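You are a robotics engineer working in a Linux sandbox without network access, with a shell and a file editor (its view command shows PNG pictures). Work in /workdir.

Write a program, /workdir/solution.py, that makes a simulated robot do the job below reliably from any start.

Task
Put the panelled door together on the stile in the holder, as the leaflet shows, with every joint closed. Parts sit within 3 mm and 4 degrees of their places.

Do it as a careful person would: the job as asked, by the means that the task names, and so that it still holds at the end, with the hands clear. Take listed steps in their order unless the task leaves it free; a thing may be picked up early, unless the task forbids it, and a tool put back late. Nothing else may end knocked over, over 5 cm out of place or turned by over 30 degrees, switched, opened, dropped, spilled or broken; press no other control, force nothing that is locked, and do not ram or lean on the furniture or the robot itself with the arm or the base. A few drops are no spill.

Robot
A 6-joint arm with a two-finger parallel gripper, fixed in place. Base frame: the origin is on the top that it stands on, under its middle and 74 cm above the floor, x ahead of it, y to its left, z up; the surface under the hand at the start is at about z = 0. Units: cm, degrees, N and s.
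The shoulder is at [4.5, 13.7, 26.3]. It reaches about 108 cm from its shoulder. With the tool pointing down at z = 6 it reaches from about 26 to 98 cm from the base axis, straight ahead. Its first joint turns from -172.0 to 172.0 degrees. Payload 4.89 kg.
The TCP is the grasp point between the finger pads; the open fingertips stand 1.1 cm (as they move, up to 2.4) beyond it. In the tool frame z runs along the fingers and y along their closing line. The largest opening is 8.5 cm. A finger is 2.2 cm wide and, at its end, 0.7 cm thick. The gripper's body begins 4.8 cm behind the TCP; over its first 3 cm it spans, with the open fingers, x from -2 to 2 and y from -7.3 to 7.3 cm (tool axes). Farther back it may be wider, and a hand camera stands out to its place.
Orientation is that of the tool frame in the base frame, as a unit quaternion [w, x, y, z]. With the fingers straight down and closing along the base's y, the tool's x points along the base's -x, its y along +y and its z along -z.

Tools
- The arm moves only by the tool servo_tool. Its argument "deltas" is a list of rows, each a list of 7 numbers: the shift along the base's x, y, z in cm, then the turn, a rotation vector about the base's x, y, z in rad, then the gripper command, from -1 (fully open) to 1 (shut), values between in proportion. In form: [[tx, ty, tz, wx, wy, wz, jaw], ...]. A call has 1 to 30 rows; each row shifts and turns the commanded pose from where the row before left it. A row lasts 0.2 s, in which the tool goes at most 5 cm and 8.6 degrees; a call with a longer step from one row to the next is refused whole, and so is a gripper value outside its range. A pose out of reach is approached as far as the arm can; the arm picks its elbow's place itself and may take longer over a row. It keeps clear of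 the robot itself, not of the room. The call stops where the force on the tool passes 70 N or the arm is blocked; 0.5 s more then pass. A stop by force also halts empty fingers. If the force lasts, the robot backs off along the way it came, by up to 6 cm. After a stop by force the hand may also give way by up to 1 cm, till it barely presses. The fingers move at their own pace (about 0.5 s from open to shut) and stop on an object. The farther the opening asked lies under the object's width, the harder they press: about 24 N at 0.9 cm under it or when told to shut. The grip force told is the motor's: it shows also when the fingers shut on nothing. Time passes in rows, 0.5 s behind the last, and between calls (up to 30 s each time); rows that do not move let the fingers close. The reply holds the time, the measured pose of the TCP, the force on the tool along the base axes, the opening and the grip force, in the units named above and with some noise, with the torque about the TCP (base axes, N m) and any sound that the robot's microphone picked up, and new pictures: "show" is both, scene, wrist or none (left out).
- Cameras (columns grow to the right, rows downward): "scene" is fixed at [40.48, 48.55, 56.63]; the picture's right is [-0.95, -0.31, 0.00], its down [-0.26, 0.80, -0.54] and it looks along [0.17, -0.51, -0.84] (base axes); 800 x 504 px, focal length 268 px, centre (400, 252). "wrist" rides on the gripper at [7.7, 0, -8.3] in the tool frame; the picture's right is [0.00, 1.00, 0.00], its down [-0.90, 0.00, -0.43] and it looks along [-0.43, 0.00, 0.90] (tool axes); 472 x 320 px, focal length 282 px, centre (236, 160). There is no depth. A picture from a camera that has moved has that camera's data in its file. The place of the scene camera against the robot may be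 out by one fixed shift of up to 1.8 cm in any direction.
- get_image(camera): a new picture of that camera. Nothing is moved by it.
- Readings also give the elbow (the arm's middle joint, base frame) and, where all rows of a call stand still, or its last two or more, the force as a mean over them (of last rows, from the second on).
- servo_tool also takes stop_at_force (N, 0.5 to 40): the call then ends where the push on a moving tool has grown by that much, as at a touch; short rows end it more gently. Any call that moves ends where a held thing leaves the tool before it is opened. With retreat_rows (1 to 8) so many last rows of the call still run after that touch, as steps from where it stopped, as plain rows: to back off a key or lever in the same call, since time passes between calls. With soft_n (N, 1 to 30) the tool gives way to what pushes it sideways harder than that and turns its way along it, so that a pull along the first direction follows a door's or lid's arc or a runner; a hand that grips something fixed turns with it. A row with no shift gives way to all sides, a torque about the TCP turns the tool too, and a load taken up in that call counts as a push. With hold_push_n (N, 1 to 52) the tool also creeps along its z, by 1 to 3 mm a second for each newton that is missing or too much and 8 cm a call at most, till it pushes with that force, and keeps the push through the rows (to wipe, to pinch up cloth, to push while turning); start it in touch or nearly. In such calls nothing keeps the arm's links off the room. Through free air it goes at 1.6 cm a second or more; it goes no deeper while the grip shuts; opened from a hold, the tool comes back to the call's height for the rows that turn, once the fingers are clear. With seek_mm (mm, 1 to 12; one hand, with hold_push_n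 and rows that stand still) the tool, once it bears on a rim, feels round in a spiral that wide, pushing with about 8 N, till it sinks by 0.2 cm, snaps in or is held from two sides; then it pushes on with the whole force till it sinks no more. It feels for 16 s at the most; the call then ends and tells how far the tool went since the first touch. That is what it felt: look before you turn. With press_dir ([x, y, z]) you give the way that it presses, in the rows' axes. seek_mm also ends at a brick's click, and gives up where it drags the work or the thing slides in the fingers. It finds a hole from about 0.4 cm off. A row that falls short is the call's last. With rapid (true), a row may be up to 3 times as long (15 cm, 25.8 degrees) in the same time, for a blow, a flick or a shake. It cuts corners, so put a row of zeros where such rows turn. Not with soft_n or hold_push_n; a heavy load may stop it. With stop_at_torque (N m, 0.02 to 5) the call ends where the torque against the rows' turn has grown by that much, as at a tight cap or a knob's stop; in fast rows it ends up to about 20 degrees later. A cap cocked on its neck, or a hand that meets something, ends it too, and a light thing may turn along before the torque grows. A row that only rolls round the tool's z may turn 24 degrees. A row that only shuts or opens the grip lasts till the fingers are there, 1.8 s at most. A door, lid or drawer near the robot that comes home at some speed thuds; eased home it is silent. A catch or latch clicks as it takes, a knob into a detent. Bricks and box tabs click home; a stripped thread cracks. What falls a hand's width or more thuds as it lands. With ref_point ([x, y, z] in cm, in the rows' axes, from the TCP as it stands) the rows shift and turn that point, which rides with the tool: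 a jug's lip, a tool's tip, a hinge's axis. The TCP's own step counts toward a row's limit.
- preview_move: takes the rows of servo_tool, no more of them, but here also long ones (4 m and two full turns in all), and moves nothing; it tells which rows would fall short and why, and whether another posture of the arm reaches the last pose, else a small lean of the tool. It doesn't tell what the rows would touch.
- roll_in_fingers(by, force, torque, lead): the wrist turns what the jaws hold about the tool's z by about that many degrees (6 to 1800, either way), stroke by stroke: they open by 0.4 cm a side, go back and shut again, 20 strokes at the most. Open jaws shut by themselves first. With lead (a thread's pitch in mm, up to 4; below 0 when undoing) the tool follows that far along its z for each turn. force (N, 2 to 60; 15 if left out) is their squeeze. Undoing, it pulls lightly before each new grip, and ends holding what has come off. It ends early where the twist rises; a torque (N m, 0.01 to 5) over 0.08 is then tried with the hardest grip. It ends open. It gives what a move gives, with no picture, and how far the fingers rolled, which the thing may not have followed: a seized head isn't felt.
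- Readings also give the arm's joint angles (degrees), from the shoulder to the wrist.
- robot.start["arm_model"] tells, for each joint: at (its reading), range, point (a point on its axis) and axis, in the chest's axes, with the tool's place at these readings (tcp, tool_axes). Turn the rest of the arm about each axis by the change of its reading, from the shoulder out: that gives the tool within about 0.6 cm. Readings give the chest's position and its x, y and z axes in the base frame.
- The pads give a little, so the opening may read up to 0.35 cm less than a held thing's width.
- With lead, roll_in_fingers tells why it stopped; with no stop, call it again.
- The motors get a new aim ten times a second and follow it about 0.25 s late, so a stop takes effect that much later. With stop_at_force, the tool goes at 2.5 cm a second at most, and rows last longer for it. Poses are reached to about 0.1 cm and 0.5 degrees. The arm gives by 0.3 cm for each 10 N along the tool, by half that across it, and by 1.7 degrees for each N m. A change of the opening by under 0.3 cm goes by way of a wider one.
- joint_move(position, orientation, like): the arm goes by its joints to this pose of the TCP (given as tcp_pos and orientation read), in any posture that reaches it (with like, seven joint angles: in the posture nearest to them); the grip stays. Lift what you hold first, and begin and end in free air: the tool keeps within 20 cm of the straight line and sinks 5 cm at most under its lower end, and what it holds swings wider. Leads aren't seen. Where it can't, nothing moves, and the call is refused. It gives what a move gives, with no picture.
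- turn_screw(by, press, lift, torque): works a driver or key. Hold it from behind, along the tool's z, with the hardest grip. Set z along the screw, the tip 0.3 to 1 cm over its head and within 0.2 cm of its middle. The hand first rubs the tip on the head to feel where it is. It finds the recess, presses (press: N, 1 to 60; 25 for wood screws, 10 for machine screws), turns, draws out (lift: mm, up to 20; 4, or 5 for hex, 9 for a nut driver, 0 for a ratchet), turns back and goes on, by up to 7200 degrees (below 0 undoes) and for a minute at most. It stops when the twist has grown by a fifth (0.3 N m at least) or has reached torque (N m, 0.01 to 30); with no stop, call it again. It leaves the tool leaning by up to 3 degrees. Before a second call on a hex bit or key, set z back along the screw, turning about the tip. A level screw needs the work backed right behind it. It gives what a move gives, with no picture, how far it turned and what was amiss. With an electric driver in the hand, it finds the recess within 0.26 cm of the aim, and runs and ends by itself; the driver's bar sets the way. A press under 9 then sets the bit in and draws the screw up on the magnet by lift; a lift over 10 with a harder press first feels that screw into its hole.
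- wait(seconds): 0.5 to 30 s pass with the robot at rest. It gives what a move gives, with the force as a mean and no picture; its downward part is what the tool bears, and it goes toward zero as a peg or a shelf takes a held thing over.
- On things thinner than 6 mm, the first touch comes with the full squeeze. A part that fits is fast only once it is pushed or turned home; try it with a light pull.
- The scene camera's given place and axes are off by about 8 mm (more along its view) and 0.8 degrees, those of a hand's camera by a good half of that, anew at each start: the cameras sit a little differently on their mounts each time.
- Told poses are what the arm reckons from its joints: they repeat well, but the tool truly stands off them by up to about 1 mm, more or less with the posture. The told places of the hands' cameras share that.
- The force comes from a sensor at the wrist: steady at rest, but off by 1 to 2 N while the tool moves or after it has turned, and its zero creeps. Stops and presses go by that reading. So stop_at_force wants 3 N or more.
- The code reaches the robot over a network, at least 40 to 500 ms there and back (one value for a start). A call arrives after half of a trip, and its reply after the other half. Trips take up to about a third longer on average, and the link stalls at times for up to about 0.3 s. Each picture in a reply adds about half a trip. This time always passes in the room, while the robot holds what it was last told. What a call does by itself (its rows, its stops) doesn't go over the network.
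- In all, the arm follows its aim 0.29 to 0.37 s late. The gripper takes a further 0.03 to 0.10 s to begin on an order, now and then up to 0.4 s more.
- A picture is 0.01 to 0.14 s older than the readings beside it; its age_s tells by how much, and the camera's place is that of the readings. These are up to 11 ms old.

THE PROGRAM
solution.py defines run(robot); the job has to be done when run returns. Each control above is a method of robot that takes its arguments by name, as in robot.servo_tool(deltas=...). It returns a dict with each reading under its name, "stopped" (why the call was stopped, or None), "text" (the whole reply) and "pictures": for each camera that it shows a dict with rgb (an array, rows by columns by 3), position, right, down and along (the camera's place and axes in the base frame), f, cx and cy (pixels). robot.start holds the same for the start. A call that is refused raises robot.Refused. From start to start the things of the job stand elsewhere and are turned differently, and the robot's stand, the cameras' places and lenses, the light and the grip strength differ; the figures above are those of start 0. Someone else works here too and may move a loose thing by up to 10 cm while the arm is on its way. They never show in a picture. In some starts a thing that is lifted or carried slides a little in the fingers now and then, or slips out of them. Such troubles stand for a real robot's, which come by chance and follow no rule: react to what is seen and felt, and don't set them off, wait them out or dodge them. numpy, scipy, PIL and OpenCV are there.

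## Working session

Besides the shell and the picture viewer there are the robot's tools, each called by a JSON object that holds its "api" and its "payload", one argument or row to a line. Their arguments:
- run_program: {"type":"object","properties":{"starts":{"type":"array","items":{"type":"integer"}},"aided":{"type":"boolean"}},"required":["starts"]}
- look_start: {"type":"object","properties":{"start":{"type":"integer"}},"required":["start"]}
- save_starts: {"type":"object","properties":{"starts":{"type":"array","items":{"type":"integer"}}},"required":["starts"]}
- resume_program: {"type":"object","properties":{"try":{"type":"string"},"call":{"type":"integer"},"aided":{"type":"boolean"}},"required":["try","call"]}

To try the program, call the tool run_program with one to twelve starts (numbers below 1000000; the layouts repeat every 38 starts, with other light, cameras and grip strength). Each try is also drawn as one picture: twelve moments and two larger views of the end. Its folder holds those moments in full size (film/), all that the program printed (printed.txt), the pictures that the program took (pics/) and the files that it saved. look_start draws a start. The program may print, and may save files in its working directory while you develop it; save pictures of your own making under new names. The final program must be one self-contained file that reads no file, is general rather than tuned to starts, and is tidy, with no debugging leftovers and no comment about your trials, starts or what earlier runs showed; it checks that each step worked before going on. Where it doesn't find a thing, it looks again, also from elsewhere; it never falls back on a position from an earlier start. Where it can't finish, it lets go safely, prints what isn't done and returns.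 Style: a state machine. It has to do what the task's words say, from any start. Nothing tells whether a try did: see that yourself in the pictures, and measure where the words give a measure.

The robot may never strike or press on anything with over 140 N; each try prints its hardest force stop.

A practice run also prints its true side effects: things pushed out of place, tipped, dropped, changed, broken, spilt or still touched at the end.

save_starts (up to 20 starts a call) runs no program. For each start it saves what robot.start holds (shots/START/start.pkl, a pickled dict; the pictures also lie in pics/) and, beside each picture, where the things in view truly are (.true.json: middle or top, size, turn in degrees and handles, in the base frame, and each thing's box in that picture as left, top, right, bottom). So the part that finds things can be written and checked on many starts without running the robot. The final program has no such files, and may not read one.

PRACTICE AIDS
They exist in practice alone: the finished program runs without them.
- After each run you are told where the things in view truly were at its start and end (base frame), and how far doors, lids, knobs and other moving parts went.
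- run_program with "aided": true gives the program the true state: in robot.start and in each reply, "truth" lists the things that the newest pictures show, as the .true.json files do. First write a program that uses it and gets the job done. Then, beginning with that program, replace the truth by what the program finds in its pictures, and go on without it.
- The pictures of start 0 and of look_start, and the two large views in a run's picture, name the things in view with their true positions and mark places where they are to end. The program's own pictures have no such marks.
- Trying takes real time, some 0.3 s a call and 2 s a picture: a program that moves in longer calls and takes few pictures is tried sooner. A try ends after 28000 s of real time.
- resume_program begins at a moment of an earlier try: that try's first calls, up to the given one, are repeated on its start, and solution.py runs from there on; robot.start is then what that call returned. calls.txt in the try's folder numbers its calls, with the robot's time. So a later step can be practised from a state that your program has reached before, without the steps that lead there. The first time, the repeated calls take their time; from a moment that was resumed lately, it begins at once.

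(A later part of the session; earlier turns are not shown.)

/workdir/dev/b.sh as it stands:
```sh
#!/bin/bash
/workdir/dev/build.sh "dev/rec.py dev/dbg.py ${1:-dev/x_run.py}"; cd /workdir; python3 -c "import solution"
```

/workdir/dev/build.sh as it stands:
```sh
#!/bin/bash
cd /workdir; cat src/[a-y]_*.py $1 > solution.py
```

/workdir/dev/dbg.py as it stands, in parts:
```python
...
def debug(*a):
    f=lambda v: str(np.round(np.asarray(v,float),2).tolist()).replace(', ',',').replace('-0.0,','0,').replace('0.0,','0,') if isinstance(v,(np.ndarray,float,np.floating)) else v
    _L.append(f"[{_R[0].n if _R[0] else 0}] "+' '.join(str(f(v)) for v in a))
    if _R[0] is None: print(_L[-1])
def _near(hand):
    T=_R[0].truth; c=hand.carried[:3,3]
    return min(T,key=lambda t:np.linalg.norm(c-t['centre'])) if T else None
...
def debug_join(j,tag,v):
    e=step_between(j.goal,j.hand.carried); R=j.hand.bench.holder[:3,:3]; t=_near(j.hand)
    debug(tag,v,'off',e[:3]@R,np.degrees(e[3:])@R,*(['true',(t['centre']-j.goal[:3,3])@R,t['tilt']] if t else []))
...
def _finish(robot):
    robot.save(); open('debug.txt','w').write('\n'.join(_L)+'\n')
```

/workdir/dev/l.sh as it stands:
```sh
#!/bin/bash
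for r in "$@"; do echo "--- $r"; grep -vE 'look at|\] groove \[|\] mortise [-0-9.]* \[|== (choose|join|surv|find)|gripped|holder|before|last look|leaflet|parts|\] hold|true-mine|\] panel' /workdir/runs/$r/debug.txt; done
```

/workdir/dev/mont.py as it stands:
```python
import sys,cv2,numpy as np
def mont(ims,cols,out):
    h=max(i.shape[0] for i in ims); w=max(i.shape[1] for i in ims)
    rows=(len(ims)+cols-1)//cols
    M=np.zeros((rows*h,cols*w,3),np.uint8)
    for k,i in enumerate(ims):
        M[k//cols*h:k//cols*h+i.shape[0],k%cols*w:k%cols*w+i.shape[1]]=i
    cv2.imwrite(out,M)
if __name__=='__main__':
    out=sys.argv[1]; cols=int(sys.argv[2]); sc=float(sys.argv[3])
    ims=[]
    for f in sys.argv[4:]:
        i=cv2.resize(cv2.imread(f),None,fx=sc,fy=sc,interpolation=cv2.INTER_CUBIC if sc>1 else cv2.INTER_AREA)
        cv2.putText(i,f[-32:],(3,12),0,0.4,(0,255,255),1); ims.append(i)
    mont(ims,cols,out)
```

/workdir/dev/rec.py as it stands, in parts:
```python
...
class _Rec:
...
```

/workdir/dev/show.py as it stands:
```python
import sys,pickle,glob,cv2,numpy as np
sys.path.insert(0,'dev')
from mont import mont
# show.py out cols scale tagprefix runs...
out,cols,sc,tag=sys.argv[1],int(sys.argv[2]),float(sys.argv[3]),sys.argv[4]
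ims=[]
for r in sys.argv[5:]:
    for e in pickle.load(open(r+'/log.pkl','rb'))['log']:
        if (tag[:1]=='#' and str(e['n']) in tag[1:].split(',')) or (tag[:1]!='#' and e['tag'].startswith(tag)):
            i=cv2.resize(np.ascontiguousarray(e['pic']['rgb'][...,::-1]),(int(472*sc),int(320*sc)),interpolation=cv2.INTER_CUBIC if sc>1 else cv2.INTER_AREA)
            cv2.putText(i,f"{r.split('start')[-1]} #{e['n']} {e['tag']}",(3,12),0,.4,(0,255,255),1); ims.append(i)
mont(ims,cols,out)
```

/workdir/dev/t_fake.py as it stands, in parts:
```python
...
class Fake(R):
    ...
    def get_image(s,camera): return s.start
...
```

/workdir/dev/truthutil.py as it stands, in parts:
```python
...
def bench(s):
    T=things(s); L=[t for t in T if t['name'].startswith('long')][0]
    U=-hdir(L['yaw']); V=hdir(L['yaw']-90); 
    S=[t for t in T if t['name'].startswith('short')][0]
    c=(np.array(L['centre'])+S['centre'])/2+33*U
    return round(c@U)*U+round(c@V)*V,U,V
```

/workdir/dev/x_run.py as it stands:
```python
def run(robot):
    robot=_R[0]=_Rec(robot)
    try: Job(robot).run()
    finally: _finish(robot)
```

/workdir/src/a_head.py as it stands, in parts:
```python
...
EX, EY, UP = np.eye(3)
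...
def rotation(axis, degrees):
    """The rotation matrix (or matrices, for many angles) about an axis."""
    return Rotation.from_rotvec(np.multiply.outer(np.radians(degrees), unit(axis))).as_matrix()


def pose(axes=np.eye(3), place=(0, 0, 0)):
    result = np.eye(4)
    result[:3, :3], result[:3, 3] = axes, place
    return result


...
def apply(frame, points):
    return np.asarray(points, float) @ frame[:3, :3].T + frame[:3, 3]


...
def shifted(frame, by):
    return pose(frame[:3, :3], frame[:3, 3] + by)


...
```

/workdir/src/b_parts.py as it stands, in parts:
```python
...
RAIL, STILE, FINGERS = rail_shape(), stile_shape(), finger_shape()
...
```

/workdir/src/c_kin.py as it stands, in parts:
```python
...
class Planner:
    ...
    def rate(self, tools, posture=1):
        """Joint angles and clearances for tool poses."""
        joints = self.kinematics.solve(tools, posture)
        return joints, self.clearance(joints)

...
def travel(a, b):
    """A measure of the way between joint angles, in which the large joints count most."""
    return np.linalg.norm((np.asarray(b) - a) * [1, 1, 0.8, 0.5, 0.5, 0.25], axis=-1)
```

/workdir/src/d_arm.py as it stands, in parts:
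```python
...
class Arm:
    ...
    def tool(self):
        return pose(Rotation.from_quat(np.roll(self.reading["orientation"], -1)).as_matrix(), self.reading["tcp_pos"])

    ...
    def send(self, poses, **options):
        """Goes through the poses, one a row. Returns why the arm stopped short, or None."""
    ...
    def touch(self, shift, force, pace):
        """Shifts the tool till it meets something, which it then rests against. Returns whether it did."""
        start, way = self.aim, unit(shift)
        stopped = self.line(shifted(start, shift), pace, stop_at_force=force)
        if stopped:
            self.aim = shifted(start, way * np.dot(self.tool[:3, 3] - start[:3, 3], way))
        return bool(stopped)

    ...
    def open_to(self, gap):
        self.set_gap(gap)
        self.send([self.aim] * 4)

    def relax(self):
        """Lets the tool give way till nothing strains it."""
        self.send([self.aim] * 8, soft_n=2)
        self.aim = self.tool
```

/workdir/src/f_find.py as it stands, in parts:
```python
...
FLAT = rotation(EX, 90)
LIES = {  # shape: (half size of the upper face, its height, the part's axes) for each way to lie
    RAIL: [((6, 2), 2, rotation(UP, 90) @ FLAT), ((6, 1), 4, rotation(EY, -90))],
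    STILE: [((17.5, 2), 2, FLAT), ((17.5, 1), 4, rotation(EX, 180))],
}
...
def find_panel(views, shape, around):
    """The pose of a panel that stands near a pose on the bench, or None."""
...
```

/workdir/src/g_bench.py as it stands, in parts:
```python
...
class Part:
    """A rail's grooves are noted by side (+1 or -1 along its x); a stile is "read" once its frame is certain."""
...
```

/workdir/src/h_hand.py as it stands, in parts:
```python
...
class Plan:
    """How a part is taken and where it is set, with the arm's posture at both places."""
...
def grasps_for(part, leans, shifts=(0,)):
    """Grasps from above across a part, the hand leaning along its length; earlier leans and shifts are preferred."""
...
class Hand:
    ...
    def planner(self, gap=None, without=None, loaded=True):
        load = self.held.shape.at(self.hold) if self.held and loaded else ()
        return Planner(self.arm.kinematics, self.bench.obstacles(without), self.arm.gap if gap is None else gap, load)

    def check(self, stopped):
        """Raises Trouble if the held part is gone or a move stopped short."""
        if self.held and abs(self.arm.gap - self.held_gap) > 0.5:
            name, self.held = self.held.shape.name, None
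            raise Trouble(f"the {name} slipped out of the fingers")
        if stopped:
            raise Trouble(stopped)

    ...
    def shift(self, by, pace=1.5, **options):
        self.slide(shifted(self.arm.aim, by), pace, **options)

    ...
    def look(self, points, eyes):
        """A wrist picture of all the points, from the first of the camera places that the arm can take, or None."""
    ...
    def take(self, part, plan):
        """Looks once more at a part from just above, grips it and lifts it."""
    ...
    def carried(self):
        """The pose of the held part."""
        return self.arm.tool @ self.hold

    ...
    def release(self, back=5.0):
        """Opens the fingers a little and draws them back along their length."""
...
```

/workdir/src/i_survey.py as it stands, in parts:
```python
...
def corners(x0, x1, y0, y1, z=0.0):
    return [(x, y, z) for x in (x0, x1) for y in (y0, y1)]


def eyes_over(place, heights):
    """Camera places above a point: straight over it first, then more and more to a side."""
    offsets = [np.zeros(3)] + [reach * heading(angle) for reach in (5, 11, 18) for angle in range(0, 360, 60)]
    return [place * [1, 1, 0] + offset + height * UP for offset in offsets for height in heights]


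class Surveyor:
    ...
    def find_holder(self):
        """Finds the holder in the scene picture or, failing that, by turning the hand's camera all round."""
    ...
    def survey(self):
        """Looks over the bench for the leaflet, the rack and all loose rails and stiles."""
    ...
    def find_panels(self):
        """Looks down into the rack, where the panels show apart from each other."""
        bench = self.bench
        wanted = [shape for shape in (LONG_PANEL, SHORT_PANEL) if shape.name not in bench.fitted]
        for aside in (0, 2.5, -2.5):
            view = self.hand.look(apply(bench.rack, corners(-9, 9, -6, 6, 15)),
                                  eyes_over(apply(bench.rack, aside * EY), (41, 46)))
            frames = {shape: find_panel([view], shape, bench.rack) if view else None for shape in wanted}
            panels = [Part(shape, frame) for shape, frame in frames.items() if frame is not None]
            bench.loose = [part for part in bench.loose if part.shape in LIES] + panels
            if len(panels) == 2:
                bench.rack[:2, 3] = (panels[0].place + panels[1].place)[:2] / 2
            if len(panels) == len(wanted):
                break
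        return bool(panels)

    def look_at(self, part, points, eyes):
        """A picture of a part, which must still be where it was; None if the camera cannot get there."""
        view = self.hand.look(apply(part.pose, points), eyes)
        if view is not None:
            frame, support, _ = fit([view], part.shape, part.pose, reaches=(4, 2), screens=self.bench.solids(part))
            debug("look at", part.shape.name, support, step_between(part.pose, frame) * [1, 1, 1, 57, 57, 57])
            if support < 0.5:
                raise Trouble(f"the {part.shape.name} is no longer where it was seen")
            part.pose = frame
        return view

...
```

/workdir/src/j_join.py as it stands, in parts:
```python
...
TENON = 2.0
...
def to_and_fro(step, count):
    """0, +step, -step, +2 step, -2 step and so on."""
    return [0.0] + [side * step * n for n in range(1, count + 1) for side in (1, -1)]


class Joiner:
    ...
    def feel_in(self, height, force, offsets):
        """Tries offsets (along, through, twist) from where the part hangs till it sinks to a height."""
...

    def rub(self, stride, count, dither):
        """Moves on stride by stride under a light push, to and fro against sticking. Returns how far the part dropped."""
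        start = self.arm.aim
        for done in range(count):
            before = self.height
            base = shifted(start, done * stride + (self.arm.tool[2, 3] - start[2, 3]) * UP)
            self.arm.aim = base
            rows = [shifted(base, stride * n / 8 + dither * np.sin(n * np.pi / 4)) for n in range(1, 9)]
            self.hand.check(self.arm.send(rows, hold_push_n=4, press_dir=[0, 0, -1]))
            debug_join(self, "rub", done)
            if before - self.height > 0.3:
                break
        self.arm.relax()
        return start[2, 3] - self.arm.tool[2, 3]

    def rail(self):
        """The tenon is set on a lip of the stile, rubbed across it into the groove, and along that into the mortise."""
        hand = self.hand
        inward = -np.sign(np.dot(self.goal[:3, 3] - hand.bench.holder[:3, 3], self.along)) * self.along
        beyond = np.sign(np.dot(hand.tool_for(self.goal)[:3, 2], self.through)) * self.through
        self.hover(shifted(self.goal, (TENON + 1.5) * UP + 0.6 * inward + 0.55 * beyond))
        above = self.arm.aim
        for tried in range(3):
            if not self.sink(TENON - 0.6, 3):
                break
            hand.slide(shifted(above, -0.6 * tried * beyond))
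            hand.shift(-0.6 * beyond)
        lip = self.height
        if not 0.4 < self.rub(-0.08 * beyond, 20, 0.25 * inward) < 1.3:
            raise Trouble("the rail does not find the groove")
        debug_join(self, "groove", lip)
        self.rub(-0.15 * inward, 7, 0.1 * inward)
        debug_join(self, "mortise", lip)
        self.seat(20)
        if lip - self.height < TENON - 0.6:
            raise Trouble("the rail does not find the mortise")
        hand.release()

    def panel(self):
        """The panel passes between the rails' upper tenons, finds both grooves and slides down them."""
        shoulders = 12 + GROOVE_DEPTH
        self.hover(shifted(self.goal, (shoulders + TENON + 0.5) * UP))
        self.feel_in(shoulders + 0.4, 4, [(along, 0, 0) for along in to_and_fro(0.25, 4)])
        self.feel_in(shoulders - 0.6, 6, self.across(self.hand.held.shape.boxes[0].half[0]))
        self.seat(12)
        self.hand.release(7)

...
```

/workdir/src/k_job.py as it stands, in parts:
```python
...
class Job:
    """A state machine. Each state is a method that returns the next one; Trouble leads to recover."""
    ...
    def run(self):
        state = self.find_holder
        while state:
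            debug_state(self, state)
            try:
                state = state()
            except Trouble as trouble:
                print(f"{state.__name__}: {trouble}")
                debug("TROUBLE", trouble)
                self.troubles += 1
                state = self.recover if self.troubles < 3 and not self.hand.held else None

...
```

```bash
cd /workdir && sed -n '47,56p;86,96p' runs/015_start2/trace.txt | cut -c1-330; sed -n '64,68p' runs/015_start2/trace.txt | cut -c1-400
```

```text
47 t=117.5 servo 9 [6] p=[80.8,-23.83,2.46] F=[-0.1,-0.2,0.4] M=[0.05,-0.02,0.02] g=4.99/0.1  
48 t=119.5 servo 4 [] p=[80.8,-23.83,2.45] F=[-0.1,-0.2,0.5] M=[0.07,-0.02,0.01] g=4.11/0.1  
49 t=121.5 servo 4 [] p=[80.8,-23.83,2.46] F=[0.1,-0.1,0.9] M=[0.07,0.01,-0.01] g=4.0/34.8  
50 get_image {'camera': 'wrist'}
51 t=123.8 servo 4 [] p=[80.78,-23.82,4.49] F=[-0.1,0.0,-0.6] M=[0.01,-0.01,-0.02] g=4.0/35.2  true-mine(tool)=[0.05,0.03,-0.05] y177.0 t90 z[2.0,4.0]
52 t=125.6 servo 4 [] p=[80.75,-23.86,9.98] F=[-0.5,0.4,-0.8] M=[-0.05,-0.05,0.02] g=4.0/34.8  true-mine(tool)=[0.03,0.0,-0.09] y177.0 t90 z[7.5,9.5]
53 get_image {'camera': 'wrist'}
54 t=132.1 servo 24 [] p=[44.16,-30.97,17.49] F=[-1.7,1.3,-0.5] M=[-0.16,-0.21,-0.11] g=4.0/34.9  true-mine(tool)=[0.05,0.07,0.5] y180.0 t1 z[8.2,24.3]
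55 get_image {'camera': 'wrist'}
56 t=134.2 servo 3 [] p=[44.14,-31.0,15.51] F=[-1.8,1.2,-0.6] M=[-0.15,-0.21,-0.12] g=4.0/34.7  true-mine(tool)=[-0.02,0.05,0.47] y180.0 t1 z[6.2,22.3]
86 t=207.0 servo 2 [] p=[72.25,-15.74,4.9] F=[2.1,-1.5,0.5] M=[0.2,0.19,-0.26] g=5.04/0.1  
87 get_image {'camera': 'wrist'}
88 t=210.3 servo 9 [6] p=[72.27,-15.72,2.37] F=[-0.7,-0.2,0.2] M=[0.04,-0.06,0.08] g=5.04/0.1  
89 t=212.7 servo 4 [] p=[72.27,-15.72,2.36] F=[-0.6,-0.2,0.1] M=[0.03,-0.05,0.06] g=4.11/0.0  
90 t=214.7 servo 4 [] p=[72.26,-15.72,2.36] F=[-0.9,-0.2,0.3] M=[0.02,-0.08,0.1] g=4.0/35.0  
91 get_image {'camera': 'wrist'}
92 t=217.2 servo 5 [] p=[72.24,-15.73,4.28] F=[-0.7,-0.5,-1.1] M=[0.02,-0.05,0.07] g=4.0/34.7  true-mine(tool)=[0.04,0.04,-0.08] y-171.0 t90 z[1.9,3.9]
93 t=219.0 servo 4 [] p=[72.2,-15.71,9.84] F=[-0.2,-0.5,-0.3] M=[0.01,-0.03,0.03] g=0.0/19.5  true-mine(tool)=[-6.15,-0.13,4.11] y-172.0 t90 z[0.0,2.0]
94 t=221.0 servo 4 [] p=[72.2,-15.7,9.84] F=[-0.3,-0.3,-0.2] M=[-0.01,-0.02,0.03] g=0.99/0.1  
95 t=222.4 servo 2 [] p=[72.18,-15.71,12.02] F=[0.2,-0.2,-0.3] M=[-0.01,0.02,-0.04] g=0.99/0.0  
96 t=224.8 servo 4 [] p=[72.19,-15.71,12.04] F=[0.3,0.2,-0.4] M=[-0.06,0.03,-0.04] g=8.51/0.0  
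64 t=153.2 servo 8 [4,[0,0,-1]] p=[44.02,-31.45,14.46] F=[-1.8,-0.2,3.0] M=[0.14,0.11,0.0] g=4.0/34.7  true-mine(tool)=[0.05,0.02,0.47] y-180.0 t1 z[5.2,21.2]
65 t=155.9 servo 8 [4,[0,0,-1]] p=[44.03,-31.52,14.45] F=[-1.0,0.1,3.1] M=[0.27,0.05,-0.01] g=4.0/35.2  true-mine(tool)=[0.08,0.03,0.44] y180.0 t1 z[5.2,21.2]
66 t=158.5 servo 8 [4,[0,0,-1]] p=[44.04,-31.59,14.46] F=[-1.0,0.4,3.0] M=[0.26,0.07,-0.01] g=4.0/34.9  true-mine(tool)=[0.03,0.04,0.5] y180.0 t1 z[5.2,21.2]
67 t=161.1 servo 8 [4,[0,0,-1]] p=[44.08,-31.69,13.75] F=[-0.2,-1.0,-0.3] M=[0.0,-0.01,-0.02] g=4.0/35.0  true-mine(tool)=[0.01,-0.02,0.49] y180.0 t1 z[4.5,20.5]
68 t=163.7 servo 8 [2] p=[44.08,-31.69,13.76] F=[0.1,0.0,-0.9] M=[-0.04,0.01,0.01] g=4.0/35.3  true-mine(tool)=[0.02,-0.02,0.5] y180.0 t1 z[4.5,20.5]
```

```bash
cd /workdir && python3 - <<'E'
p='src/j_join.py'; s=open(p).read()
a=s.index('    def rub(self'); b=s.index('    def rail(self):')
s=s[:a]+'''    def rub(self, stride, count, dither):
        """Moves on stride by stride under a light push, to and fro against sticking. Returns how far the part dropped."""
        base, top = self.arm.aim, self.height
        for _ in range(count + 3):
            before, caught = self.height, top - self.height > 0.15
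            self.arm.aim = base = shifted(base, (self.arm.tool[2, 3] - base[2, 3]) * UP)
            rows = [shifted(base, (not caught) * stride * n / 8 + dither * np.sin(n * np.pi / 4)) for n in range(1, 9)]
            self.hand.check(self.arm.send(rows, hold_push_n=4, press_dir=[0, 0, -1]))
            base = rows[-1]
            if caught and before - self.height < 0.05:
                break
        debug_join(self, "rub", _)
        self.arm.relax()
        return top - self.height

'''+s[b:]
s=s.replace('''        debug_join(self, "groove", lip)
''','').replace('''        debug_join(self, "mortise", lip)
''','')
s=s.replace('''(shoulders + TENON + 0.5) * UP))
        self.feel_in(shoulders + 0.4, 4, [(along, 0, 0) for along in to_and_fro(0.25, 4)])''','''(shoulders + TENON + 1.5) * UP))
        self.feel_in(shoulders + 1.2, 3, [(along, 0, 0) for along in to_and_fro(0.25, 4)])''')
open(p,'w').write(s)
E
dev/b.sh
```

```text
(no output)
```

{"api": "run_program", "payload": {
  "starts": [0,2,7],
  "aided": true
}}

```text
start 0: the program ran to its end; ended at 469 s after 200 calls; force stops 0; side effects: none; picture: runs/016_start0/film.png
truly, at the start (base frame, cm): door stile middle [36.9, 22.9, 1.0], turned -151.0 degrees; end rail middle [63.3, 32.8, 1.0], turned -138.0 degrees; end rail middle [71.7, 47.9, 1.0], turned -160.0 degrees; twin-grooved rail middle [69.6, 37.1, 1.0], turned -136.0 degrees; long walnut panel middle [27.2, -14.5, 8.6], turned -135.0 degrees; short walnut panel middle [20.9, -8.1, 8.6], turned -135.0 degrees; door stile middle [47.4, 12.0, 3.2], turned -135.0 degrees; leaflet middle [79.5, 10.1, 13.3], turned -126.0 degrees
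truly, at the end (base frame, cm): door stile middle [36.9, 22.9, 1.0], turned -151.0 degrees; end rail middle [36.2, 12.0, 3.0], turned 55.0 degrees; end rail middle [36.4, 1.1, 11.2], turned 45.0 degrees; twin-grooved rail middle [44.9, 9.6, 11.2], turned 44.0 degrees; long walnut panel middle [27.2, -14.5, 8.6], turned -135.0 degrees; short walnut panel middle [20.9, -8.1, 8.6], turned -135.0 degrees; door stile middle [47.4, 12.0, 3.2], turned -135.0 degrees
join: the rail slipped out of the fingers
join: the rail slipped out of the fingers
choose: no plan for the end rail by the long panel
choose: no plan for the end rail by the long panel
choose: no plan for the end rail by the long panel

start 2: the program ran to its end; ended at 322 s after 142 calls; force stops 0; side effects: none; picture: runs/016_start2/film.png
truly, at the start (base frame, cm): door stile middle [43.4, -15.8, 1.0], turned -177.0 degrees; end rail middle [72.7, -18.7, 1.0], turned -170.0 degrees; end rail middle [91.9, -26.4, 1.0], turned 143.0 degrees; twin-grooved rail middle [80.7, -24.6, 1.0], turned 177.0 degrees; long walnut panel middle [14.0, -34.5, 8.6], turned -180.0 degrees; short walnut panel middle [14.0, -25.5, 8.6], turned -180.0 degrees; door stile middle [47.0, -30.0, 3.2], turned -180.0 degrees; leaflet middle [74.6, -51.3, 13.3], turned 178.0 degrees
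truly, at the end (base frame, cm): door stile middle [43.4, -15.8, 1.0], turned -177.0 degrees; end rail middle [73.3, -19.5, 1.0], turned -173.0 degrees; end rail middle [91.9, -26.4, 1.0], turned 143.0 degrees; twin-grooved rail middle [43.5, -29.9, 11.2], turned -180.0 degrees; long walnut panel middle [14.0, -34.5, 8.6], turned -180.0 degrees; short walnut panel middle [14.0, -25.5, 8.6], turned -180.0 degrees; door stile middle [47.0, -30.0, 3.2], turned 180.0 degrees; leaflet middle [74.6, -51.3, 13.3], turned 178.0 degrees
take: the rail slipped out of the fingers
join: the rail slipped out of the fingers
join: the rail slipped out of the fingers

start 7: the program ran to its end; ended at 540 s after 238 calls; force stops 0; side effects: none; picture: runs/016_start7/film.png
truly, at the start (base frame, cm): door stile middle [17.2, 37.2, 1.0], turned -105.0 degrees; end rail middle [27.1, 66.1, 1.0], turned -90.0 degrees; end rail middle [23.9, 85.2, 1.0], turned -83.0 degrees; twin-grooved rail middle [29.9, 72.8, 1.0], turned -94.0 degrees; long walnut panel middle [34.5, 9.0, 8.6], turned -90.0 degrees; short walnut panel middle [25.5, 9.0, 8.6], turned -90.0 degrees; door stile middle [39.1, 43.1, 2.0], turned 99.0 degrees; leaflet middle [55.4, 71.1, 13.3], turned -91.0 degrees
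truly, at the end (base frame, cm): door stile middle [17.2, 37.2, 1.0], turned -105.0 degrees; end rail middle [29.9, 26.5, 11.2], turned 90.0 degrees; end rail middle [30.0, 57.6, 11.2], turned -89.0 degrees; twin-grooved rail middle [30.0, 38.6, 11.2], turned -90.0 degrees; long walnut panel middle [34.5, 9.0, 8.6], turned -90.0 degrees; short walnut panel middle [25.5, 9.0, 8.6], turned -90.0 degrees; door stile middle [30.0, 42.1, 3.2], turned -90.0 degrees
choose: no plan for the long panel
choose: no plan for the long panel
choose: no plan for the long panel
```

```bash
cd /workdir && dev/l.sh 016_start0 016_start2 016_start7| cut -c1-110 | grep -v 'sink -1.2' | head -150
```

```text
--- 016_start0
[10] calibrated 4 [47.26,12.13,-0.08] 0.67 1.0 [0.34,-0.11,0.06,0.01,0,-0.01]
[34] == take middle rail 1.29 1.0 1.0 [0,-0.71,-0.71]
[56] sink 1.4 off [0.62,-0.55,2.31] [0.18,-0.56,0.05] true [0.71,-0.53,2.08] 0
[62] rub 5 off [0.58,-0.07,1.53] [-0.18,-0.09,-0.08] true [0.63,-0.04,1.28] 0
[72] rub 8 off [-0.05,-0.06,0.34] [0.08,-0.6,0.07] true [-0.07,-0.04,0.08] 1
[81] == take end rail by the short panel 7.69 1.0 1.0 [0,0.71,-0.71]
[97] EVENT ['heard: thud', 'stopped in row 10: the held thing left the tool']
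[97] TROUBLE the rail slipped out of the fingers
[97] == recover end rail by the short panel
[106] == take end rail by the short panel 8.01 1.0 1.0 [0,0.71,-0.71]
[122] EVENT ['stopped in row 1: the held thing left the tool']
[122] TROUBLE the rail slipped out of the fingers
[122] == recover end rail by the short panel
[133] == take end rail by the short panel 9.63 1.0 -1.0 [0,-0.8,-0.6]
[156] sink 1.4 off [0.62,-0.57,1.92] [-0.17,0,-0.12] true [0.68,-0.4,2.08] 179
[163] rub 6 off [0.57,-0.18,1.11] [-0.19,0.05,-0.02] true [0.54,0.02,1.28] 179
[172] rub 7 off [0.01,-0.14,-0.05] [-0.24,-0.08,0.05] true [-0.02,0.02,0.08] 179
[181] TROUBLE no plan for the end rail by the long panel
[181] == recover end rail by the long panel
[192] TROUBLE no plan for the end rail by the long panel
[192] == recover end rail by the long panel
[200] TROUBLE no plan for the end rail by the long panel
--- 016_start2
[14] calibrated 5 [47.06,-30.07,-0.09] 0.61 1.0 [-0.18,0.21,0.37,-0.01,0,0.01]
[38] == take middle rail 1.26 1.0 1.0 [0,0.71,-0.71]
[59] sink 1.4 off [0.61,0.51,2.03] [0.16,0,0.08] true [0.59,0.42,2.09] 0
[64] rub 4 off [0.57,0.23,1.23] [-0.1,0.19,0.24] true [0.59,0.12,1.29] 0
[72] rub 6 off [-0.03,0.22,0.03] [0.08,-0.14,0.2] true [-0.01,0.12,0.09] 0
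[77] == take end rail by the short panel 4.98 1.0 1.0 [0,-0.6,-0.8]
[90] TROUBLE the rail slipped out of the fingers
[90] == recover end rail by the short panel
[101] == take end rail by the short panel 4.98 1.0 1.0 [0,-0.6,-0.8]
[116] EVENT ['heard: thud', 'stopped in row 13: the held thing left the tool']
[116] TROUBLE the rail slipped out of the fingers
[116] == recover end rail by the short panel
[127] == take end rail by the short panel 4.98 1.0 1.0 [0,-0.6,-0.8]
[142] EVENT ['heard: thud', 'stopped in row 9: the held thing left the tool']
[142] TROUBLE the rail slipped out of the fingers
--- 016_start7
[10] calibrated 4 [30.01,41.87,-0.14] 1.0 0.58 [0.37,0.07,-0.17,0,0,-0.01]
[24] == take first stile 0.71 1.0 1.0 [0,0,-1.0]
[46] wiped -0.84 off [-0.51,-0.02,2.38] [0.17,3.83,-0.29] true [-0.67,0.01,2.54] 4
[48] wall 0 off [0.46,0,1.7] [0.17,3.83,-0.29] true [0.23,0,1.84] 4
[49] level 38.41 off [0.36,-0.04,0.39] [0,-0.06,-0.37] true [0.13,0,0.54] 0
[50] sink -1.0 off [0.38,0.02,-0.0] [0,0.1,-0.37] true [0.23,0,0.14] 0
[52] sink -1.0 off [0.37,0.01,-0.0] [0.16,0.1,-0.21] true [0.23,0,0.14] 0
[54] sink -1.0 off [0.37,0,-0.0] [0,-0.06,-0.21] true [0.23,0,0.14] 0
[70] == take middle rail 1.25 1.0 1.0 [0,0.71,-0.71]
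[90] sink 1.4 off [0.6,0.53,2.33] [0.11,0.36,-0.19] true [0.63,0.39,2.14] 0
[98] rub 7 off [0.56,0.02,1.52] [0.11,0.47,-0.15] true [0.52,-0.1,1.34] 0
[104] rub 4 off [0.12,0.03,0.34] [0.22,0.26,-0.24] true [0.12,-0.1,0.14] 0
[111] == take end rail by the short panel 4.84 1.0 1.0 [0,0.71,-0.71]
[133] sink 1.4 off [0.6,0.55,2.2] [0.16,-0.03,0.14] true [0.63,0.44,2.14] 180
[141] rub 7 off [0.53,0.12,1.4] [-0.05,0.12,0.08] true [0.53,0.04,1.34] 180
[148] rub 5 off [0.11,0.13,0.21] [0.21,-0.03,0.14] true [0.12,-0.06,0.14] 180
[157] == take end rail by the long panel 1.14 1.0 1.0 [0,0.71,-0.71]
[178] sink 1.4 off [-0.6,0.58,2.4] [0.18,0.04,0.29] true [-0.57,0.43,2.14] 0
[188] rub 9 off [-0.52,-0.04,1.6] [0.33,-0.18,0.21] true [-0.58,-0.17,1.34] 0
[196] rub 6 off [0.22,-0.07,0.41] [0.33,0.04,0.29] true [0.22,-0.18,0.14] 0
[210] TROUBLE no plan for the long panel
[210] == recover long panel
[224] TROUBLE no plan for the long panel
[224] == recover long panel
[238] TROUBLE no plan for the long panel
```

```bash
cd /workdir && (sed -n '92,97p;116,122p' runs/016_start0/trace.txt; sed -n '87,90p;111,116p;137,142p' runs/016_start2/trace.txt) | grep -v get_image | cut -c1-260; python3 dev/show.py view/a.png 3 1 '#93,96,117,120,112,115,138,141' runs/016_start0 runs/016_start2
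```

```text
93 t=208.5 servo 5 [] p=[63.96,32.08,4.6] F=[0.8,-0.9,-1.7] M=[0.15,0.14,-0.02] g=4.0/24.1  true-mine(tool)=[0.05,0.01,-0.06] y-138.0 t90 z[2.0,4.0]
94 t=210.3 servo 4 [] p=[63.97,32.09,10.06] F=[0.0,0.1,-1.5] M=[0.04,0.05,-0.01] g=4.0/23.2  true-mine(tool)=[0.13,0.06,-0.04] y-138.0 t90 z[7.4,9.5]
96 t=217.9 servo 30 [] p=[49.22,-1.65,25.95] F=[-2.1,5.4,-4.6] M=[-0.27,-0.01,0.3] g=4.0/24.2  true-mine(tool)=[0.05,0.03,0.04] y10.0 t149 z[16.5,32.5]
97 t=220.7 servo 11 [] p=[38.39,0.34,18.08] F=[-2.7,6.8,-4.5] M=[-0.16,0.07,0.37] g=0.0/13.0 ['heard: thud','stopped in row 10: the held thing left the tool'] true-mine(tool)=[3.27,-11.35,4.35] y44.0 t0 z[3.2,19.2]
116 t=267.9 servo 4 [] p=[71.87,46.91,2.58] F=[0.6,-0.4,0.4] M=[0.01,0.01,0.01] g=4.07/0.3  
117 t=269.9 servo 4 [] p=[71.86,46.91,2.59] F=[0.3,-0.6,0.4] M=[0.07,0.03,0.03] g=4.0/24.2  
119 t=272.4 servo 5 [] p=[71.89,46.92,4.54] F=[0.1,-0.8,-0.3] M=[0.03,-0.01,-0.03] g=4.0/23.9  true-mine(tool)=[0.09,0.02,-0.09] y-160.0 t90 z[2.0,4.0]
120 t=274.2 servo 4 [] p=[71.87,46.93,10.08] F=[0.2,-0.1,-0.5] M=[0.05,0.02,0.0] g=4.03/0.0  true-mine(tool)=[-3.93,3.01,4.02] y-159.0 t90 z[0.7,4.8]
122 t=276.0 servo 30 [] p=[71.88,46.92,10.05] F=[0.2,0.4,-0.4] M=[-0.01,0.03,0.03] g=0.0/15.2 ['stopped in row 1: the held thing left the tool'] true-mine(tool)=[-5.21,10.65,5.31] y12.0 t90 z[0.0,2.0]
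87 t=207.2 servo 4 [] p=[72.21,-15.71,2.44] F=[0.4,-0.6,0.4] M=[0.05,0.04,0.01] g=4.0/34.7  
89 t=209.8 servo 5 [] p=[72.2,-15.73,4.43] F=[-0.7,-0.4,-0.9] M=[0.02,-0.06,0.07] g=4.0/34.5  true-mine(tool)=[0.06,0.0,-0.1] y-170.0 t90 z[1.9,4.0]
90 t=211.6 servo 4 [] p=[72.22,-15.74,9.98] F=[-0.2,-0.7,-0.6] M=[-0.01,-0.02,0.01] g=0.0/18.7  true-mine(tool)=[-5.99,0.0,4.42] y-170.0 t90 z[0.0,2.0]
111 t=258.9 servo 4 [] p=[72.23,-15.76,2.46] F=[-0.2,0.5,0.3] M=[-0.04,-0.02,0.04] g=4.0/34.6  
113 t=261.4 servo 5 [] p=[72.21,-15.77,4.48] F=[-0.6,-0.1,-1.3] M=[-0.05,-0.06,0.04] g=4.0/35.4  true-mine(tool)=[0.03,0.01,-0.09] y-170.0 t90 z[2.0,4.0]
114 t=263.3 servo 4 [] p=[72.23,-15.82,9.97] F=[-0.5,0.4,-0.7] M=[-0.03,-0.03,0.03] g=4.0/34.6  true-mine(tool)=[0.01,0.02,-0.14] y-170.0 t90 z[7.5,9.5]
116 t=267.3 servo 30 [] p=[69.42,-20.39,24.29] F=[-0.6,0.0,-0.1] M=[-0.02,-0.05,0.06] g=0.0/20.0 ['heard: thud','stopped in row 13: the held thing left the tool'] true-mine(tool)=[-19.3,1.65,10.83] y-171.0 t90 z[0.0,2.0]
137 t=313.9 servo 4 [] p=[72.43,-16.27,2.43] F=[-0.1,0.4,0.1] M=[-0.09,-0.04,0.0] g=4.0/35.0  
139 t=316.4 servo 5 [] p=[72.45,-16.29,4.36] F=[0.0,-0.4,-1.3] M=[-0.01,-0.01,-0.01] g=4.0/34.8  true-mine(tool)=[-0.01,0.03,-0.13] y-171.0 t90 z[1.9,3.9]
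140 t=318.3 servo 4 [] p=[72.42,-16.29,9.95] F=[-0.2,0.1,-0.9] M=[-0.02,-0.02,0.0] g=4.0/35.4  true-mine(tool)=[0.06,0.02,-0.05] y-171.0 t90 z[7.5,9.5]
142 t=321.8 servo 30 [] p=[72.43,-16.32,23.52] F=[-0.2,0.0,-0.2] M=[-0.05,-0.04,0.01] g=0.0/19.1 ['heard: thud','stopped in row 9: the held thing left the tool'] true-mine(tool)=[-16.56,-0.2,12.9] y-173.0 t90 z[0.0,2.0]
```

View /workdir/view/a.png

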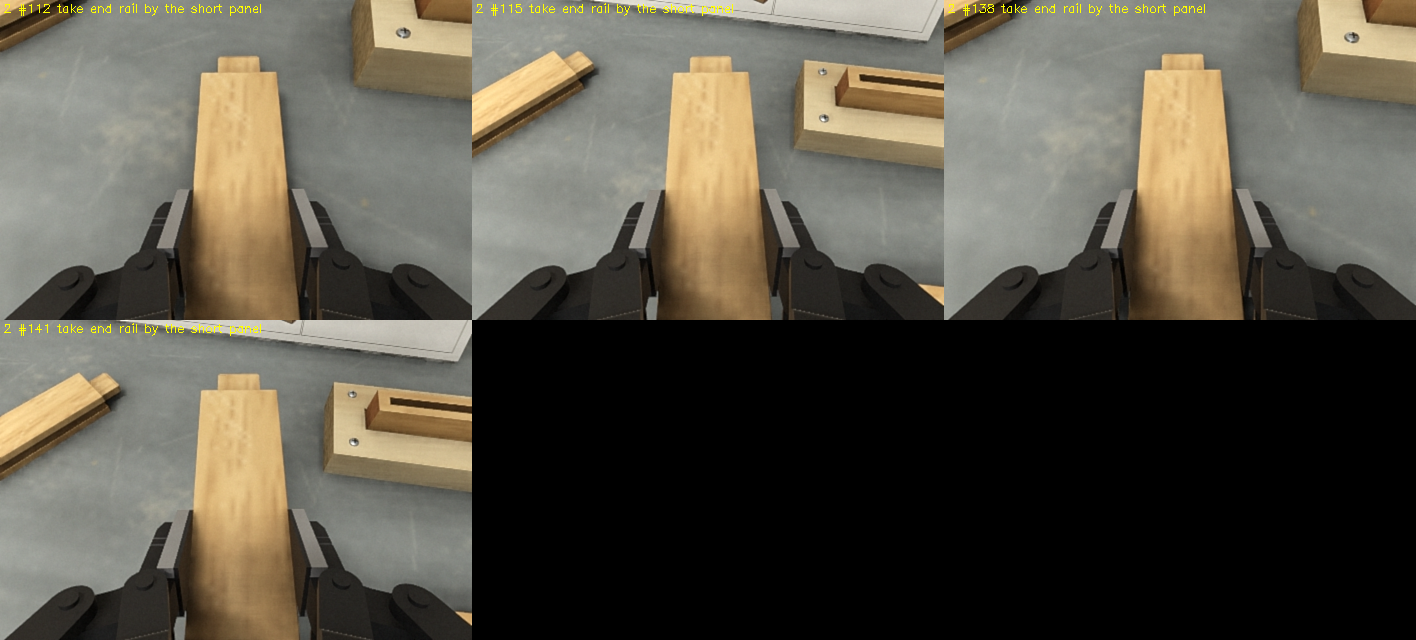

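```bash
cd /workdir && cat > dev/x_grip.py <<'E'
def run(robot):
    robot=_R[0]=_Rec(robot)
    job=Job(robot); robot.job=job; hand=job.hand; arm=hand.arm
    try:
        job.find_holder(); job.survey()
        for rep in range(3):
          for kind in ('end','twin'):
            for lean in (0,45):
                T=robot.get_image(camera='scene')['truth']+robot.get_image(camera='wrist')['truth']
                T=[t for t in T if t['name'].startswith(kind) and t['centre'][2]<1.2]
                if not T: continue
                t=min(T,key=lambda t:np.linalg.norm(t['centre']))
                part=Part(RAIL,pose(rotation(UP,t['yaw'])@FLAT,t['centre']+job.bench.holder[2,3]*UP))
                job.bench.loose=[part]
                gs=grasps_for(part,(lean,)); q,room=hand.planner(5,part).rate([part.pose@g.pose for g in gs])
                g=gs[int(np.nanargmin(travel(arm.joints,q)+1000*(room<0)))]
                out=[]
                def note():
                    t=_near(hand); out.append(((t['centre']-hand.carried[:3,3])@hand.carried[:3,:3]).round(1).tolist())
                try:
                    hand.take(part,Plan(g,None,1,1,0)); note()
                    for d in ([0,0,4],[-6,0,0],[6,0,0],[0,0,-4]):
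                        hand.shift(np.array(d),pace=2); note()
                    hand.touch(-8*UP,4,0.4); hand.release()
                except Trouble as e:
                    out.append(str(e)[-22:]); hand.held=None
                arm.open_to(6); hand.shift(8*UP)
                debug('RES',kind,lean,out[0],out[-1],len(out))
    finally: _finish(robot)
E
dev/b.sh dev/x_grip.py
```

```text
(no output)
```

{"api": "run_program", "payload": {
  "starts": [0,2],
  "aided": true
}}

```text
start 0: the program ran to its end; ended at 495 s after 282 calls; force stops 0; side effects: none; picture: runs/017_start0/film.png
truly, at the start (base frame, cm): door stile middle [36.9, 22.9, 1.0], turned -151.0 degrees; end rail middle [63.3, 32.8, 1.0], turned -138.0 degrees; end rail middle [71.7, 47.9, 1.0], turned -160.0 degrees; twin-grooved rail middle [69.6, 37.1, 1.0], turned -136.0 degrees; long walnut panel middle [27.2, -14.5, 8.6], turned -135.0 degrees; short walnut panel middle [20.9, -8.1, 8.6], turned -135.0 degrees; door stile middle [47.4, 12.0, 3.2], turned -135.0 degrees; leaflet middle [79.5, 10.1, 13.3], turned -126.0 degrees
truly, at the end (base frame, cm): door stile middle [36.9, 22.9, 1.0], turned -151.0 degrees; end rail middle [59.5, 32.7, 1.0], turned -138.0 degrees; end rail middle [71.8, 48.2, 1.0], turned -158.0 degrees; twin-grooved rail middle [71.0, 39.1, 1.0], turned -121.0 degrees; long walnut panel middle [27.2, -14.5, 8.6], turned -135.0 degrees; short walnut panel middle [20.9, -8.1, 8.6], turned -135.0 degrees; door stile middle [47.4, 12.0, 3.2], turned -135.0 degrees; leaflet middle [79.5, 10.1, 13.3], turned -126.0 degrees

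start 2: the program ran to its end; ended at 581 s after 318 calls; force stops 0; side effects: none; picture: runs/017_start2/film.png
truly, at the start (base frame, cm): door stile middle [43.4, -15.8, 1.0], turned -177.0 degrees; end rail middle [72.7, -18.7, 1.0], turned -170.0 degrees; end rail middle [91.9, -26.4, 1.0], turned 143.0 degrees; twin-grooved rail middle [80.7, -24.6, 1.0], turned 177.0 degrees; long walnut panel middle [14.0, -34.5, 8.6], turned -180.0 degrees; short walnut panel middle [14.0, -25.5, 8.6], turned -180.0 degrees; door stile middle [47.0, -30.0, 3.2], turned -180.0 degrees; leaflet middle [74.6, -51.3, 13.3], turned 178.0 degrees
truly, at the end (base frame, cm): door stile middle [43.4, -15.8, 1.0], turned -177.0 degrees; end rail middle [73.9, -19.0, 1.0], turned -172.0 degrees; end rail middle [91.9, -26.4, 1.0], turned 143.0 degrees; twin-grooved rail middle [81.2, -24.7, 1.0], turned 177.0 degrees; long walnut panel middle [14.0, -34.5, 8.6], turned -180.0 degrees; short walnut panel middle [14.0, -25.5, 8.6], turned -180.0 degrees; door stile middle [47.0, -30.0, 3.2], turned -180.0 degrees; leaflet middle [74.6, -51.3, 13.3], turned 178.0 degrees
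```

```bash
cd /workdir && grep -h RES runs/017_start0/debug.txt runs/017_start2/debug.txt; grep -E 'panel|TROUB' runs/016_start7/debug.txt | head -20
```

```text
[41] RES end 0 [0.0, 0.1, -0.2] ped out of the fingers 4
[66] RES end 45 [-0.0, 0.1, -0.2] [-0.1, 0.1, -0.3] 5
[91] RES twin 0 [0.0, 0.0, -0.2] [-0.1, 0.1, -0.2] 5
[116] RES twin 45 [-0.0, 0.1, -0.3] [-0.1, 0.0, -0.3] 5
[141] RES end 0 [-0.1, 0.1, -0.2] [0.0, 0.1, -0.2] 5
[166] RES end 45 [-0.0, 0.1, -0.3] [-0.0, 0.1, -0.4] 5
[191] RES twin 0 [-0.0, 0.1, -0.3] [0.0, 0.1, -0.2] 5
[208] RES twin 45 ped out of the fingers ped out of the fingers 1
[233] RES end 0 [-0.0, 0.0, -0.2] [-0.0, 0.0, -0.2] 5
[258] RES end 45 [-0.1, 0.0, -0.3] [-0.0, 0.1, -0.4] 5
[270] RES twin 0  along as the tool got  along as the tool got 1
[282] RES twin 45  along as the tool got  along as the tool got 1
[43] RES end 0 ped out of the fingers ped out of the fingers 1
[68] RES end 45 [0.0, 0.1, 0.0] [-0.1, 0.1, 0.0] 5
[93] RES twin 0 [0.0, 0.1, 0.1] [0.0, 0.2, 0.1] 5
[118] RES twin 45 [0.0, 0.1, 0.0] [-0.0, 0.1, 0.0] 5
[143] RES end 0 [-0.0, 0.1, 0.1] [-0.0, 0.2, 0.1] 5
[168] RES end 45 [0.0, 0.2, 0.0] [-0.0, 0.1, 0.0] 5
[193] RES twin 0 [0.1, 0.1, 0.1] [0.0, 0.1, 0.0] 5
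[218] RES twin 45 [-0.0, 0.1, 0.1] [-0.0, 0.1, 0.1] 5
[243] RES end 0 [-0.0, 0.1, 0.1] [0.0, 0.1, 0.1] 5
[268] RES end 45 [0.0, 0.1, 0.1] [0.0, -0.4, 0.1] 5
[293] RES twin 0 [0.0, 0.1, 0.1] [0.0, 0.1, 0.0] 5
[318] RES twin 45 [-0.0, 0.1, 0.0] [-0.0, 0.1, 0.1] 5
[18] panel long panel 0.7 0.0 0
[18] panel short panel 0.91 0.78 3
[20] panel long panel 0.87 0.93 3
[20] panel short panel 0.76 0.75 3
[111] == take end rail by the short panel 4.84 1.0 1.0 [0,0.71,-0.71]
[126] == join end rail by the short panel
[157] == choose end rail by the short panel
[157] == take end rail by the long panel 1.14 1.0 1.0 [0,0.71,-0.71]
[172] == join end rail by the long panel
[203] == choose end rail by the long panel
[206] panel long panel 0.59 0.0 0
[206] panel short panel 0.61 0.0 0
[208] panel long panel 0.76 1.0 1
[208] panel short panel 0.7 0.0 0
[210] panel long panel 0.59 0.96 1
[210] panel short panel 0.65 1.0 1
[210] TROUBLE no plan for the long panel
[210] == recover long panel
[212] == survey long panel
[218] == choose long panel
```

```bash
cd /workdir && python3 dev/show.py view/a.png 2 1 '#20,206,208,210' runs/016_start7; sed -n '203,210p' runs/016_start7/trace.txt | cut -c1-200
```

```text
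203 t=463.1 servo 6 [] p=[35.17,57.65,15.79] F=[0.0,0.1,0.2] M=[-0.01,-0.03,-0.01] g=5.25/0.2  
204 t=465.1 servo 4 [] p=[35.17,57.65,15.8] F=[0.5,-0.2,0.3] M=[0.02,-0.01,-0.04] g=8.53/0.1  
205 t=471.3 servo 26 [] p=[37.28,9.12,30.23] F=[-0.2,-1.2,-3.2] M=[-0.03,0.13,-0.02] g=8.53/0.1  
206 get_image {'camera': 'wrist'}
207 t=473.4 servo 2 [] p=[35.85,9.02,30.53] F=[-0.5,-1.4,-2.9] M=[0.02,0.02,-0.01] g=8.53/0.1  
208 get_image {'camera': 'wrist'}
209 t=476.2 servo 5 [] p=[38.15,9.76,30.06] F=[-0.3,-1.8,-3.2] M=[0.01,0.12,-0.05] g=8.53/0.0  
210 get_image {'camera': 'wrist'}
```

View /workdir/view/a.png

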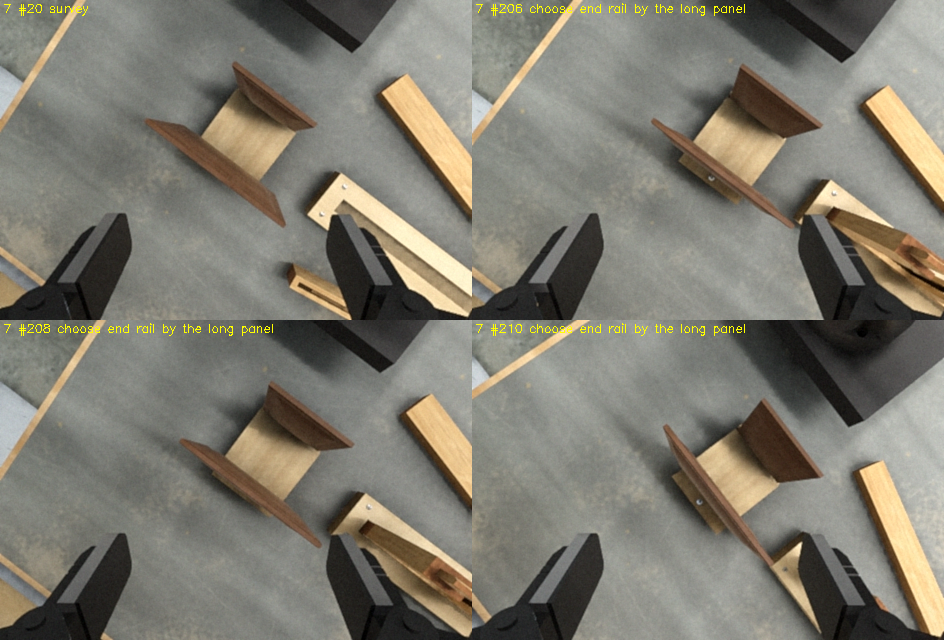

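```bash
cd /workdir && python3 - <<'E'
p='src/i_survey.py'; s=open(p).read()
a=s.index('        for aside in (0, 2.5, -2.5):'); b=s.index('    def look_at(self')
s=s[:a]+'''        views, panels = [], []
        for asides in ((5, -5), (8, -8)):
            views += [self.hand.look(apply(bench.rack, corners(-9, 9, -6, 6, 15)),
                                     eyes_over(apply(bench.rack, aside * EY), (41, 46))) for aside in asides]
            views = [view for view in views if view]
            frames = {shape: find_panel(views, shape, bench.rack) for shape in wanted if views}
            panels = [Part(shape, frame) for shape, frame in frames.items() if frame is not None]
            if len(panels) == len(wanted):
                break
        bench.loose = [part for part in bench.loose if part.shape in LIES] + panels
        if len(panels) == 2:
            bench.rack[:2, 3] = (panels[0].place + panels[1].place)[:2] / 2
        return bool(panels)

'''+s[b:]
open(p,'w').write(s)
p='src/k_job.py'; s=open(p).read()
s=s.replace('self.troubles < 3','self.troubles < 4')
open(p,'w').write(s)
E
dev/b.sh
```

```text
(no output)
```

{"api": "run_program", "payload": {
  "starts": [1,7,6,9],
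  "aided": true
}}

```text
start 1: the program ran to its end; ended at 601 s after 276 calls; force stops 0; side effects: door panel short is still touched; picture: runs/018_start1/film.png
truly, at the start (base frame, cm): door stile middle [33.1, 7.2, 1.0], turned -121.0 degrees; end rail middle [55.5, 29.7, 1.0], turned -127.0 degrees; end rail middle [79.1, 36.8, 1.0], turned -167.0 degrees; twin-grooved rail middle [73.8, 27.6, 1.0], turned -133.0 degrees; long walnut panel middle [27.2, -21.6, 8.6], turned -135.0 degrees; short walnut panel middle [20.9, -15.2, 8.6], turned -135.0 degrees; door stile middle [48.8, -4.0, 2.0], turned -132.0 degrees; leaflet middle [82.9, 4.5, 13.3], turned -139.0 degrees
truly, at the end (base frame, cm): door stile middle [33.1, 7.2, 1.0], turned -121.0 degrees; end rail middle [36.5, -6.0, 11.2], turned 45.0 degrees; end rail middle [58.4, 15.9, 11.2], turned -135.0 degrees; twin-grooved rail middle [45.0, 2.5, 11.2], turned 45.0 degrees; long walnut panel middle [51.8, 9.3, 11.2], turned -135.0 degrees; short walnut panel middle [56.7, -5.6, 38.2], turned -74.0 degrees; door stile middle [47.4, 5.0, 3.2], turned -135.0 degrees; leaflet middle [82.9, 4.5, 13.3], turned -139.0 degrees
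take: the fingers did not close on the short panel
join: a move was refused: it found no way there; nothing moved

start 7: the program ran to its end; ended at 717 s after 310 calls; force stops 0; side effects: door panel short is still touched; picture: runs/018_start7/film.png
truly, at the start (base frame, cm): door stile middle [17.2, 37.2, 1.0], turned -105.0 degrees; end rail middle [27.1, 66.1, 1.0], turned -90.0 degrees; end rail middle [23.9, 85.2, 1.0], turned -83.0 degrees; twin-grooved rail middle [29.9, 72.8, 1.0], turned -94.0 degrees; long walnut panel middle [34.5, 9.0, 8.6], turned -90.0 degrees; short walnut panel middle [25.5, 9.0, 8.6], turned -90.0 degrees; door stile middle [39.1, 43.1, 2.0], turned 99.0 degrees; leaflet middle [55.4, 71.1, 13.3], turned -91.0 degrees
truly, at the end (base frame, cm): door stile middle [17.2, 37.2, 1.0], turned -105.0 degrees; end rail middle [29.9, 26.5, 11.2], turned 90.0 degrees; end rail middle [30.0, 57.5, 11.2], turned -90.0 degrees; twin-grooved rail middle [29.9, 38.5, 11.2], turned -90.0 degrees; long walnut panel middle [30.0, 48.0, 11.2], turned -90.0 degrees; short walnut panel middle [34.9, 42.8, 37.2], turned -14.0 degrees; door stile middle [30.0, 42.0, 3.2], turned -90.0 degrees
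take: the fingers did not close on the short panel
join: a move was refused: it found no way there; nothing moved

start 6: the program ran to its end; ended at 321 s after 157 calls; force stops 0; side effects: none; picture: runs/018_start6/film.png
truly, at the start (base frame, cm): door stile middle [20.9, 37.3, 1.0], turned -87.0 degrees; end rail middle [25.0, 61.2, 1.0], turned -72.0 degrees; end rail middle [28.0, 82.6, 1.0], turned -71.0 degrees; twin-grooved rail middle [30.9, 71.4, 1.0], turned -88.0 degrees; long walnut panel middle [34.5, 4.0, 8.6], turned -90.0 degrees; short walnut panel middle [25.5, 4.0, 8.6], turned -90.0 degrees; door stile middle [30.0, 37.0, 3.2], turned -90.0 degrees
truly, at the end (base frame, cm): door stile middle [20.9, 37.3, 1.0], turned -87.0 degrees; end rail middle [30.0, 21.4, 11.2], turned 90.0 degrees; end rail middle [12.4, 99.2, 1.0], turned -56.0 degrees; twin-grooved rail middle [30.0, 33.4, 11.2], turned 90.0 degrees; long walnut panel middle [34.5, 4.0, 8.6], turned -90.0 degrees; short walnut panel middle [25.5, 4.0, 8.6], turned -90.0 degrees; door stile middle [30.0, 36.9, 3.2], turned -90.0 degrees
take: the rail is no longer where it was seen
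choose: no plan for the end rail by the long panel
choose: no plan for the end rail by the long panel
choose: no plan for the end rail by the long panel

start 9: the program ran to its end; ended at 221 s after 99 calls; force stops 0; side effects: none; picture: runs/018_start9/film.png
truly, at the start (base frame, cm): door stile middle [39.5, 15.1, 1.0], turned -116.0 degrees; end rail middle [70.1, 31.5, 1.0], turned -114.0 degrees; end rail middle [77.0, 50.6, 1.0], turned -113.0 degrees; twin-grooved rail middle [78.8, 35.4, 1.0], turned -137.0 degrees; long walnut panel middle [34.3, -14.5, 8.6], turned -135.0 degrees; short walnut panel middle [27.9, -8.1, 8.6], turned -135.0 degrees; door stile middle [49.7, -7.7, 2.0], turned -126.0 degrees
truly, at the end (base frame, cm): door stile middle [39.5, 15.1, 1.0], turned -116.0 degrees; end rail middle [70.1, 31.5, 1.0], turned -114.0 degrees; end rail middle [77.0, 50.6, 1.0], turned -113.0 degrees; twin-grooved rail middle [78.8, 35.4, 1.0], turned -137.0 degrees; long walnut panel middle [34.3, -14.5, 8.6], turned -135.0 degrees; short walnut panel middle [27.9, -8.1, 8.6], turned -135.0 degrees; door stile middle [54.0, 11.7, 4.1], turned -135.0 degrees; leaflet middle [90.7, 15.3, 13.3], turned -126.0 degrees
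choose: the rail is no longer where it was seen
choose: the rail is no longer where it was seen
choose: the rail is no longer where it was seen
choose: the rail is no longer where it was seen
```

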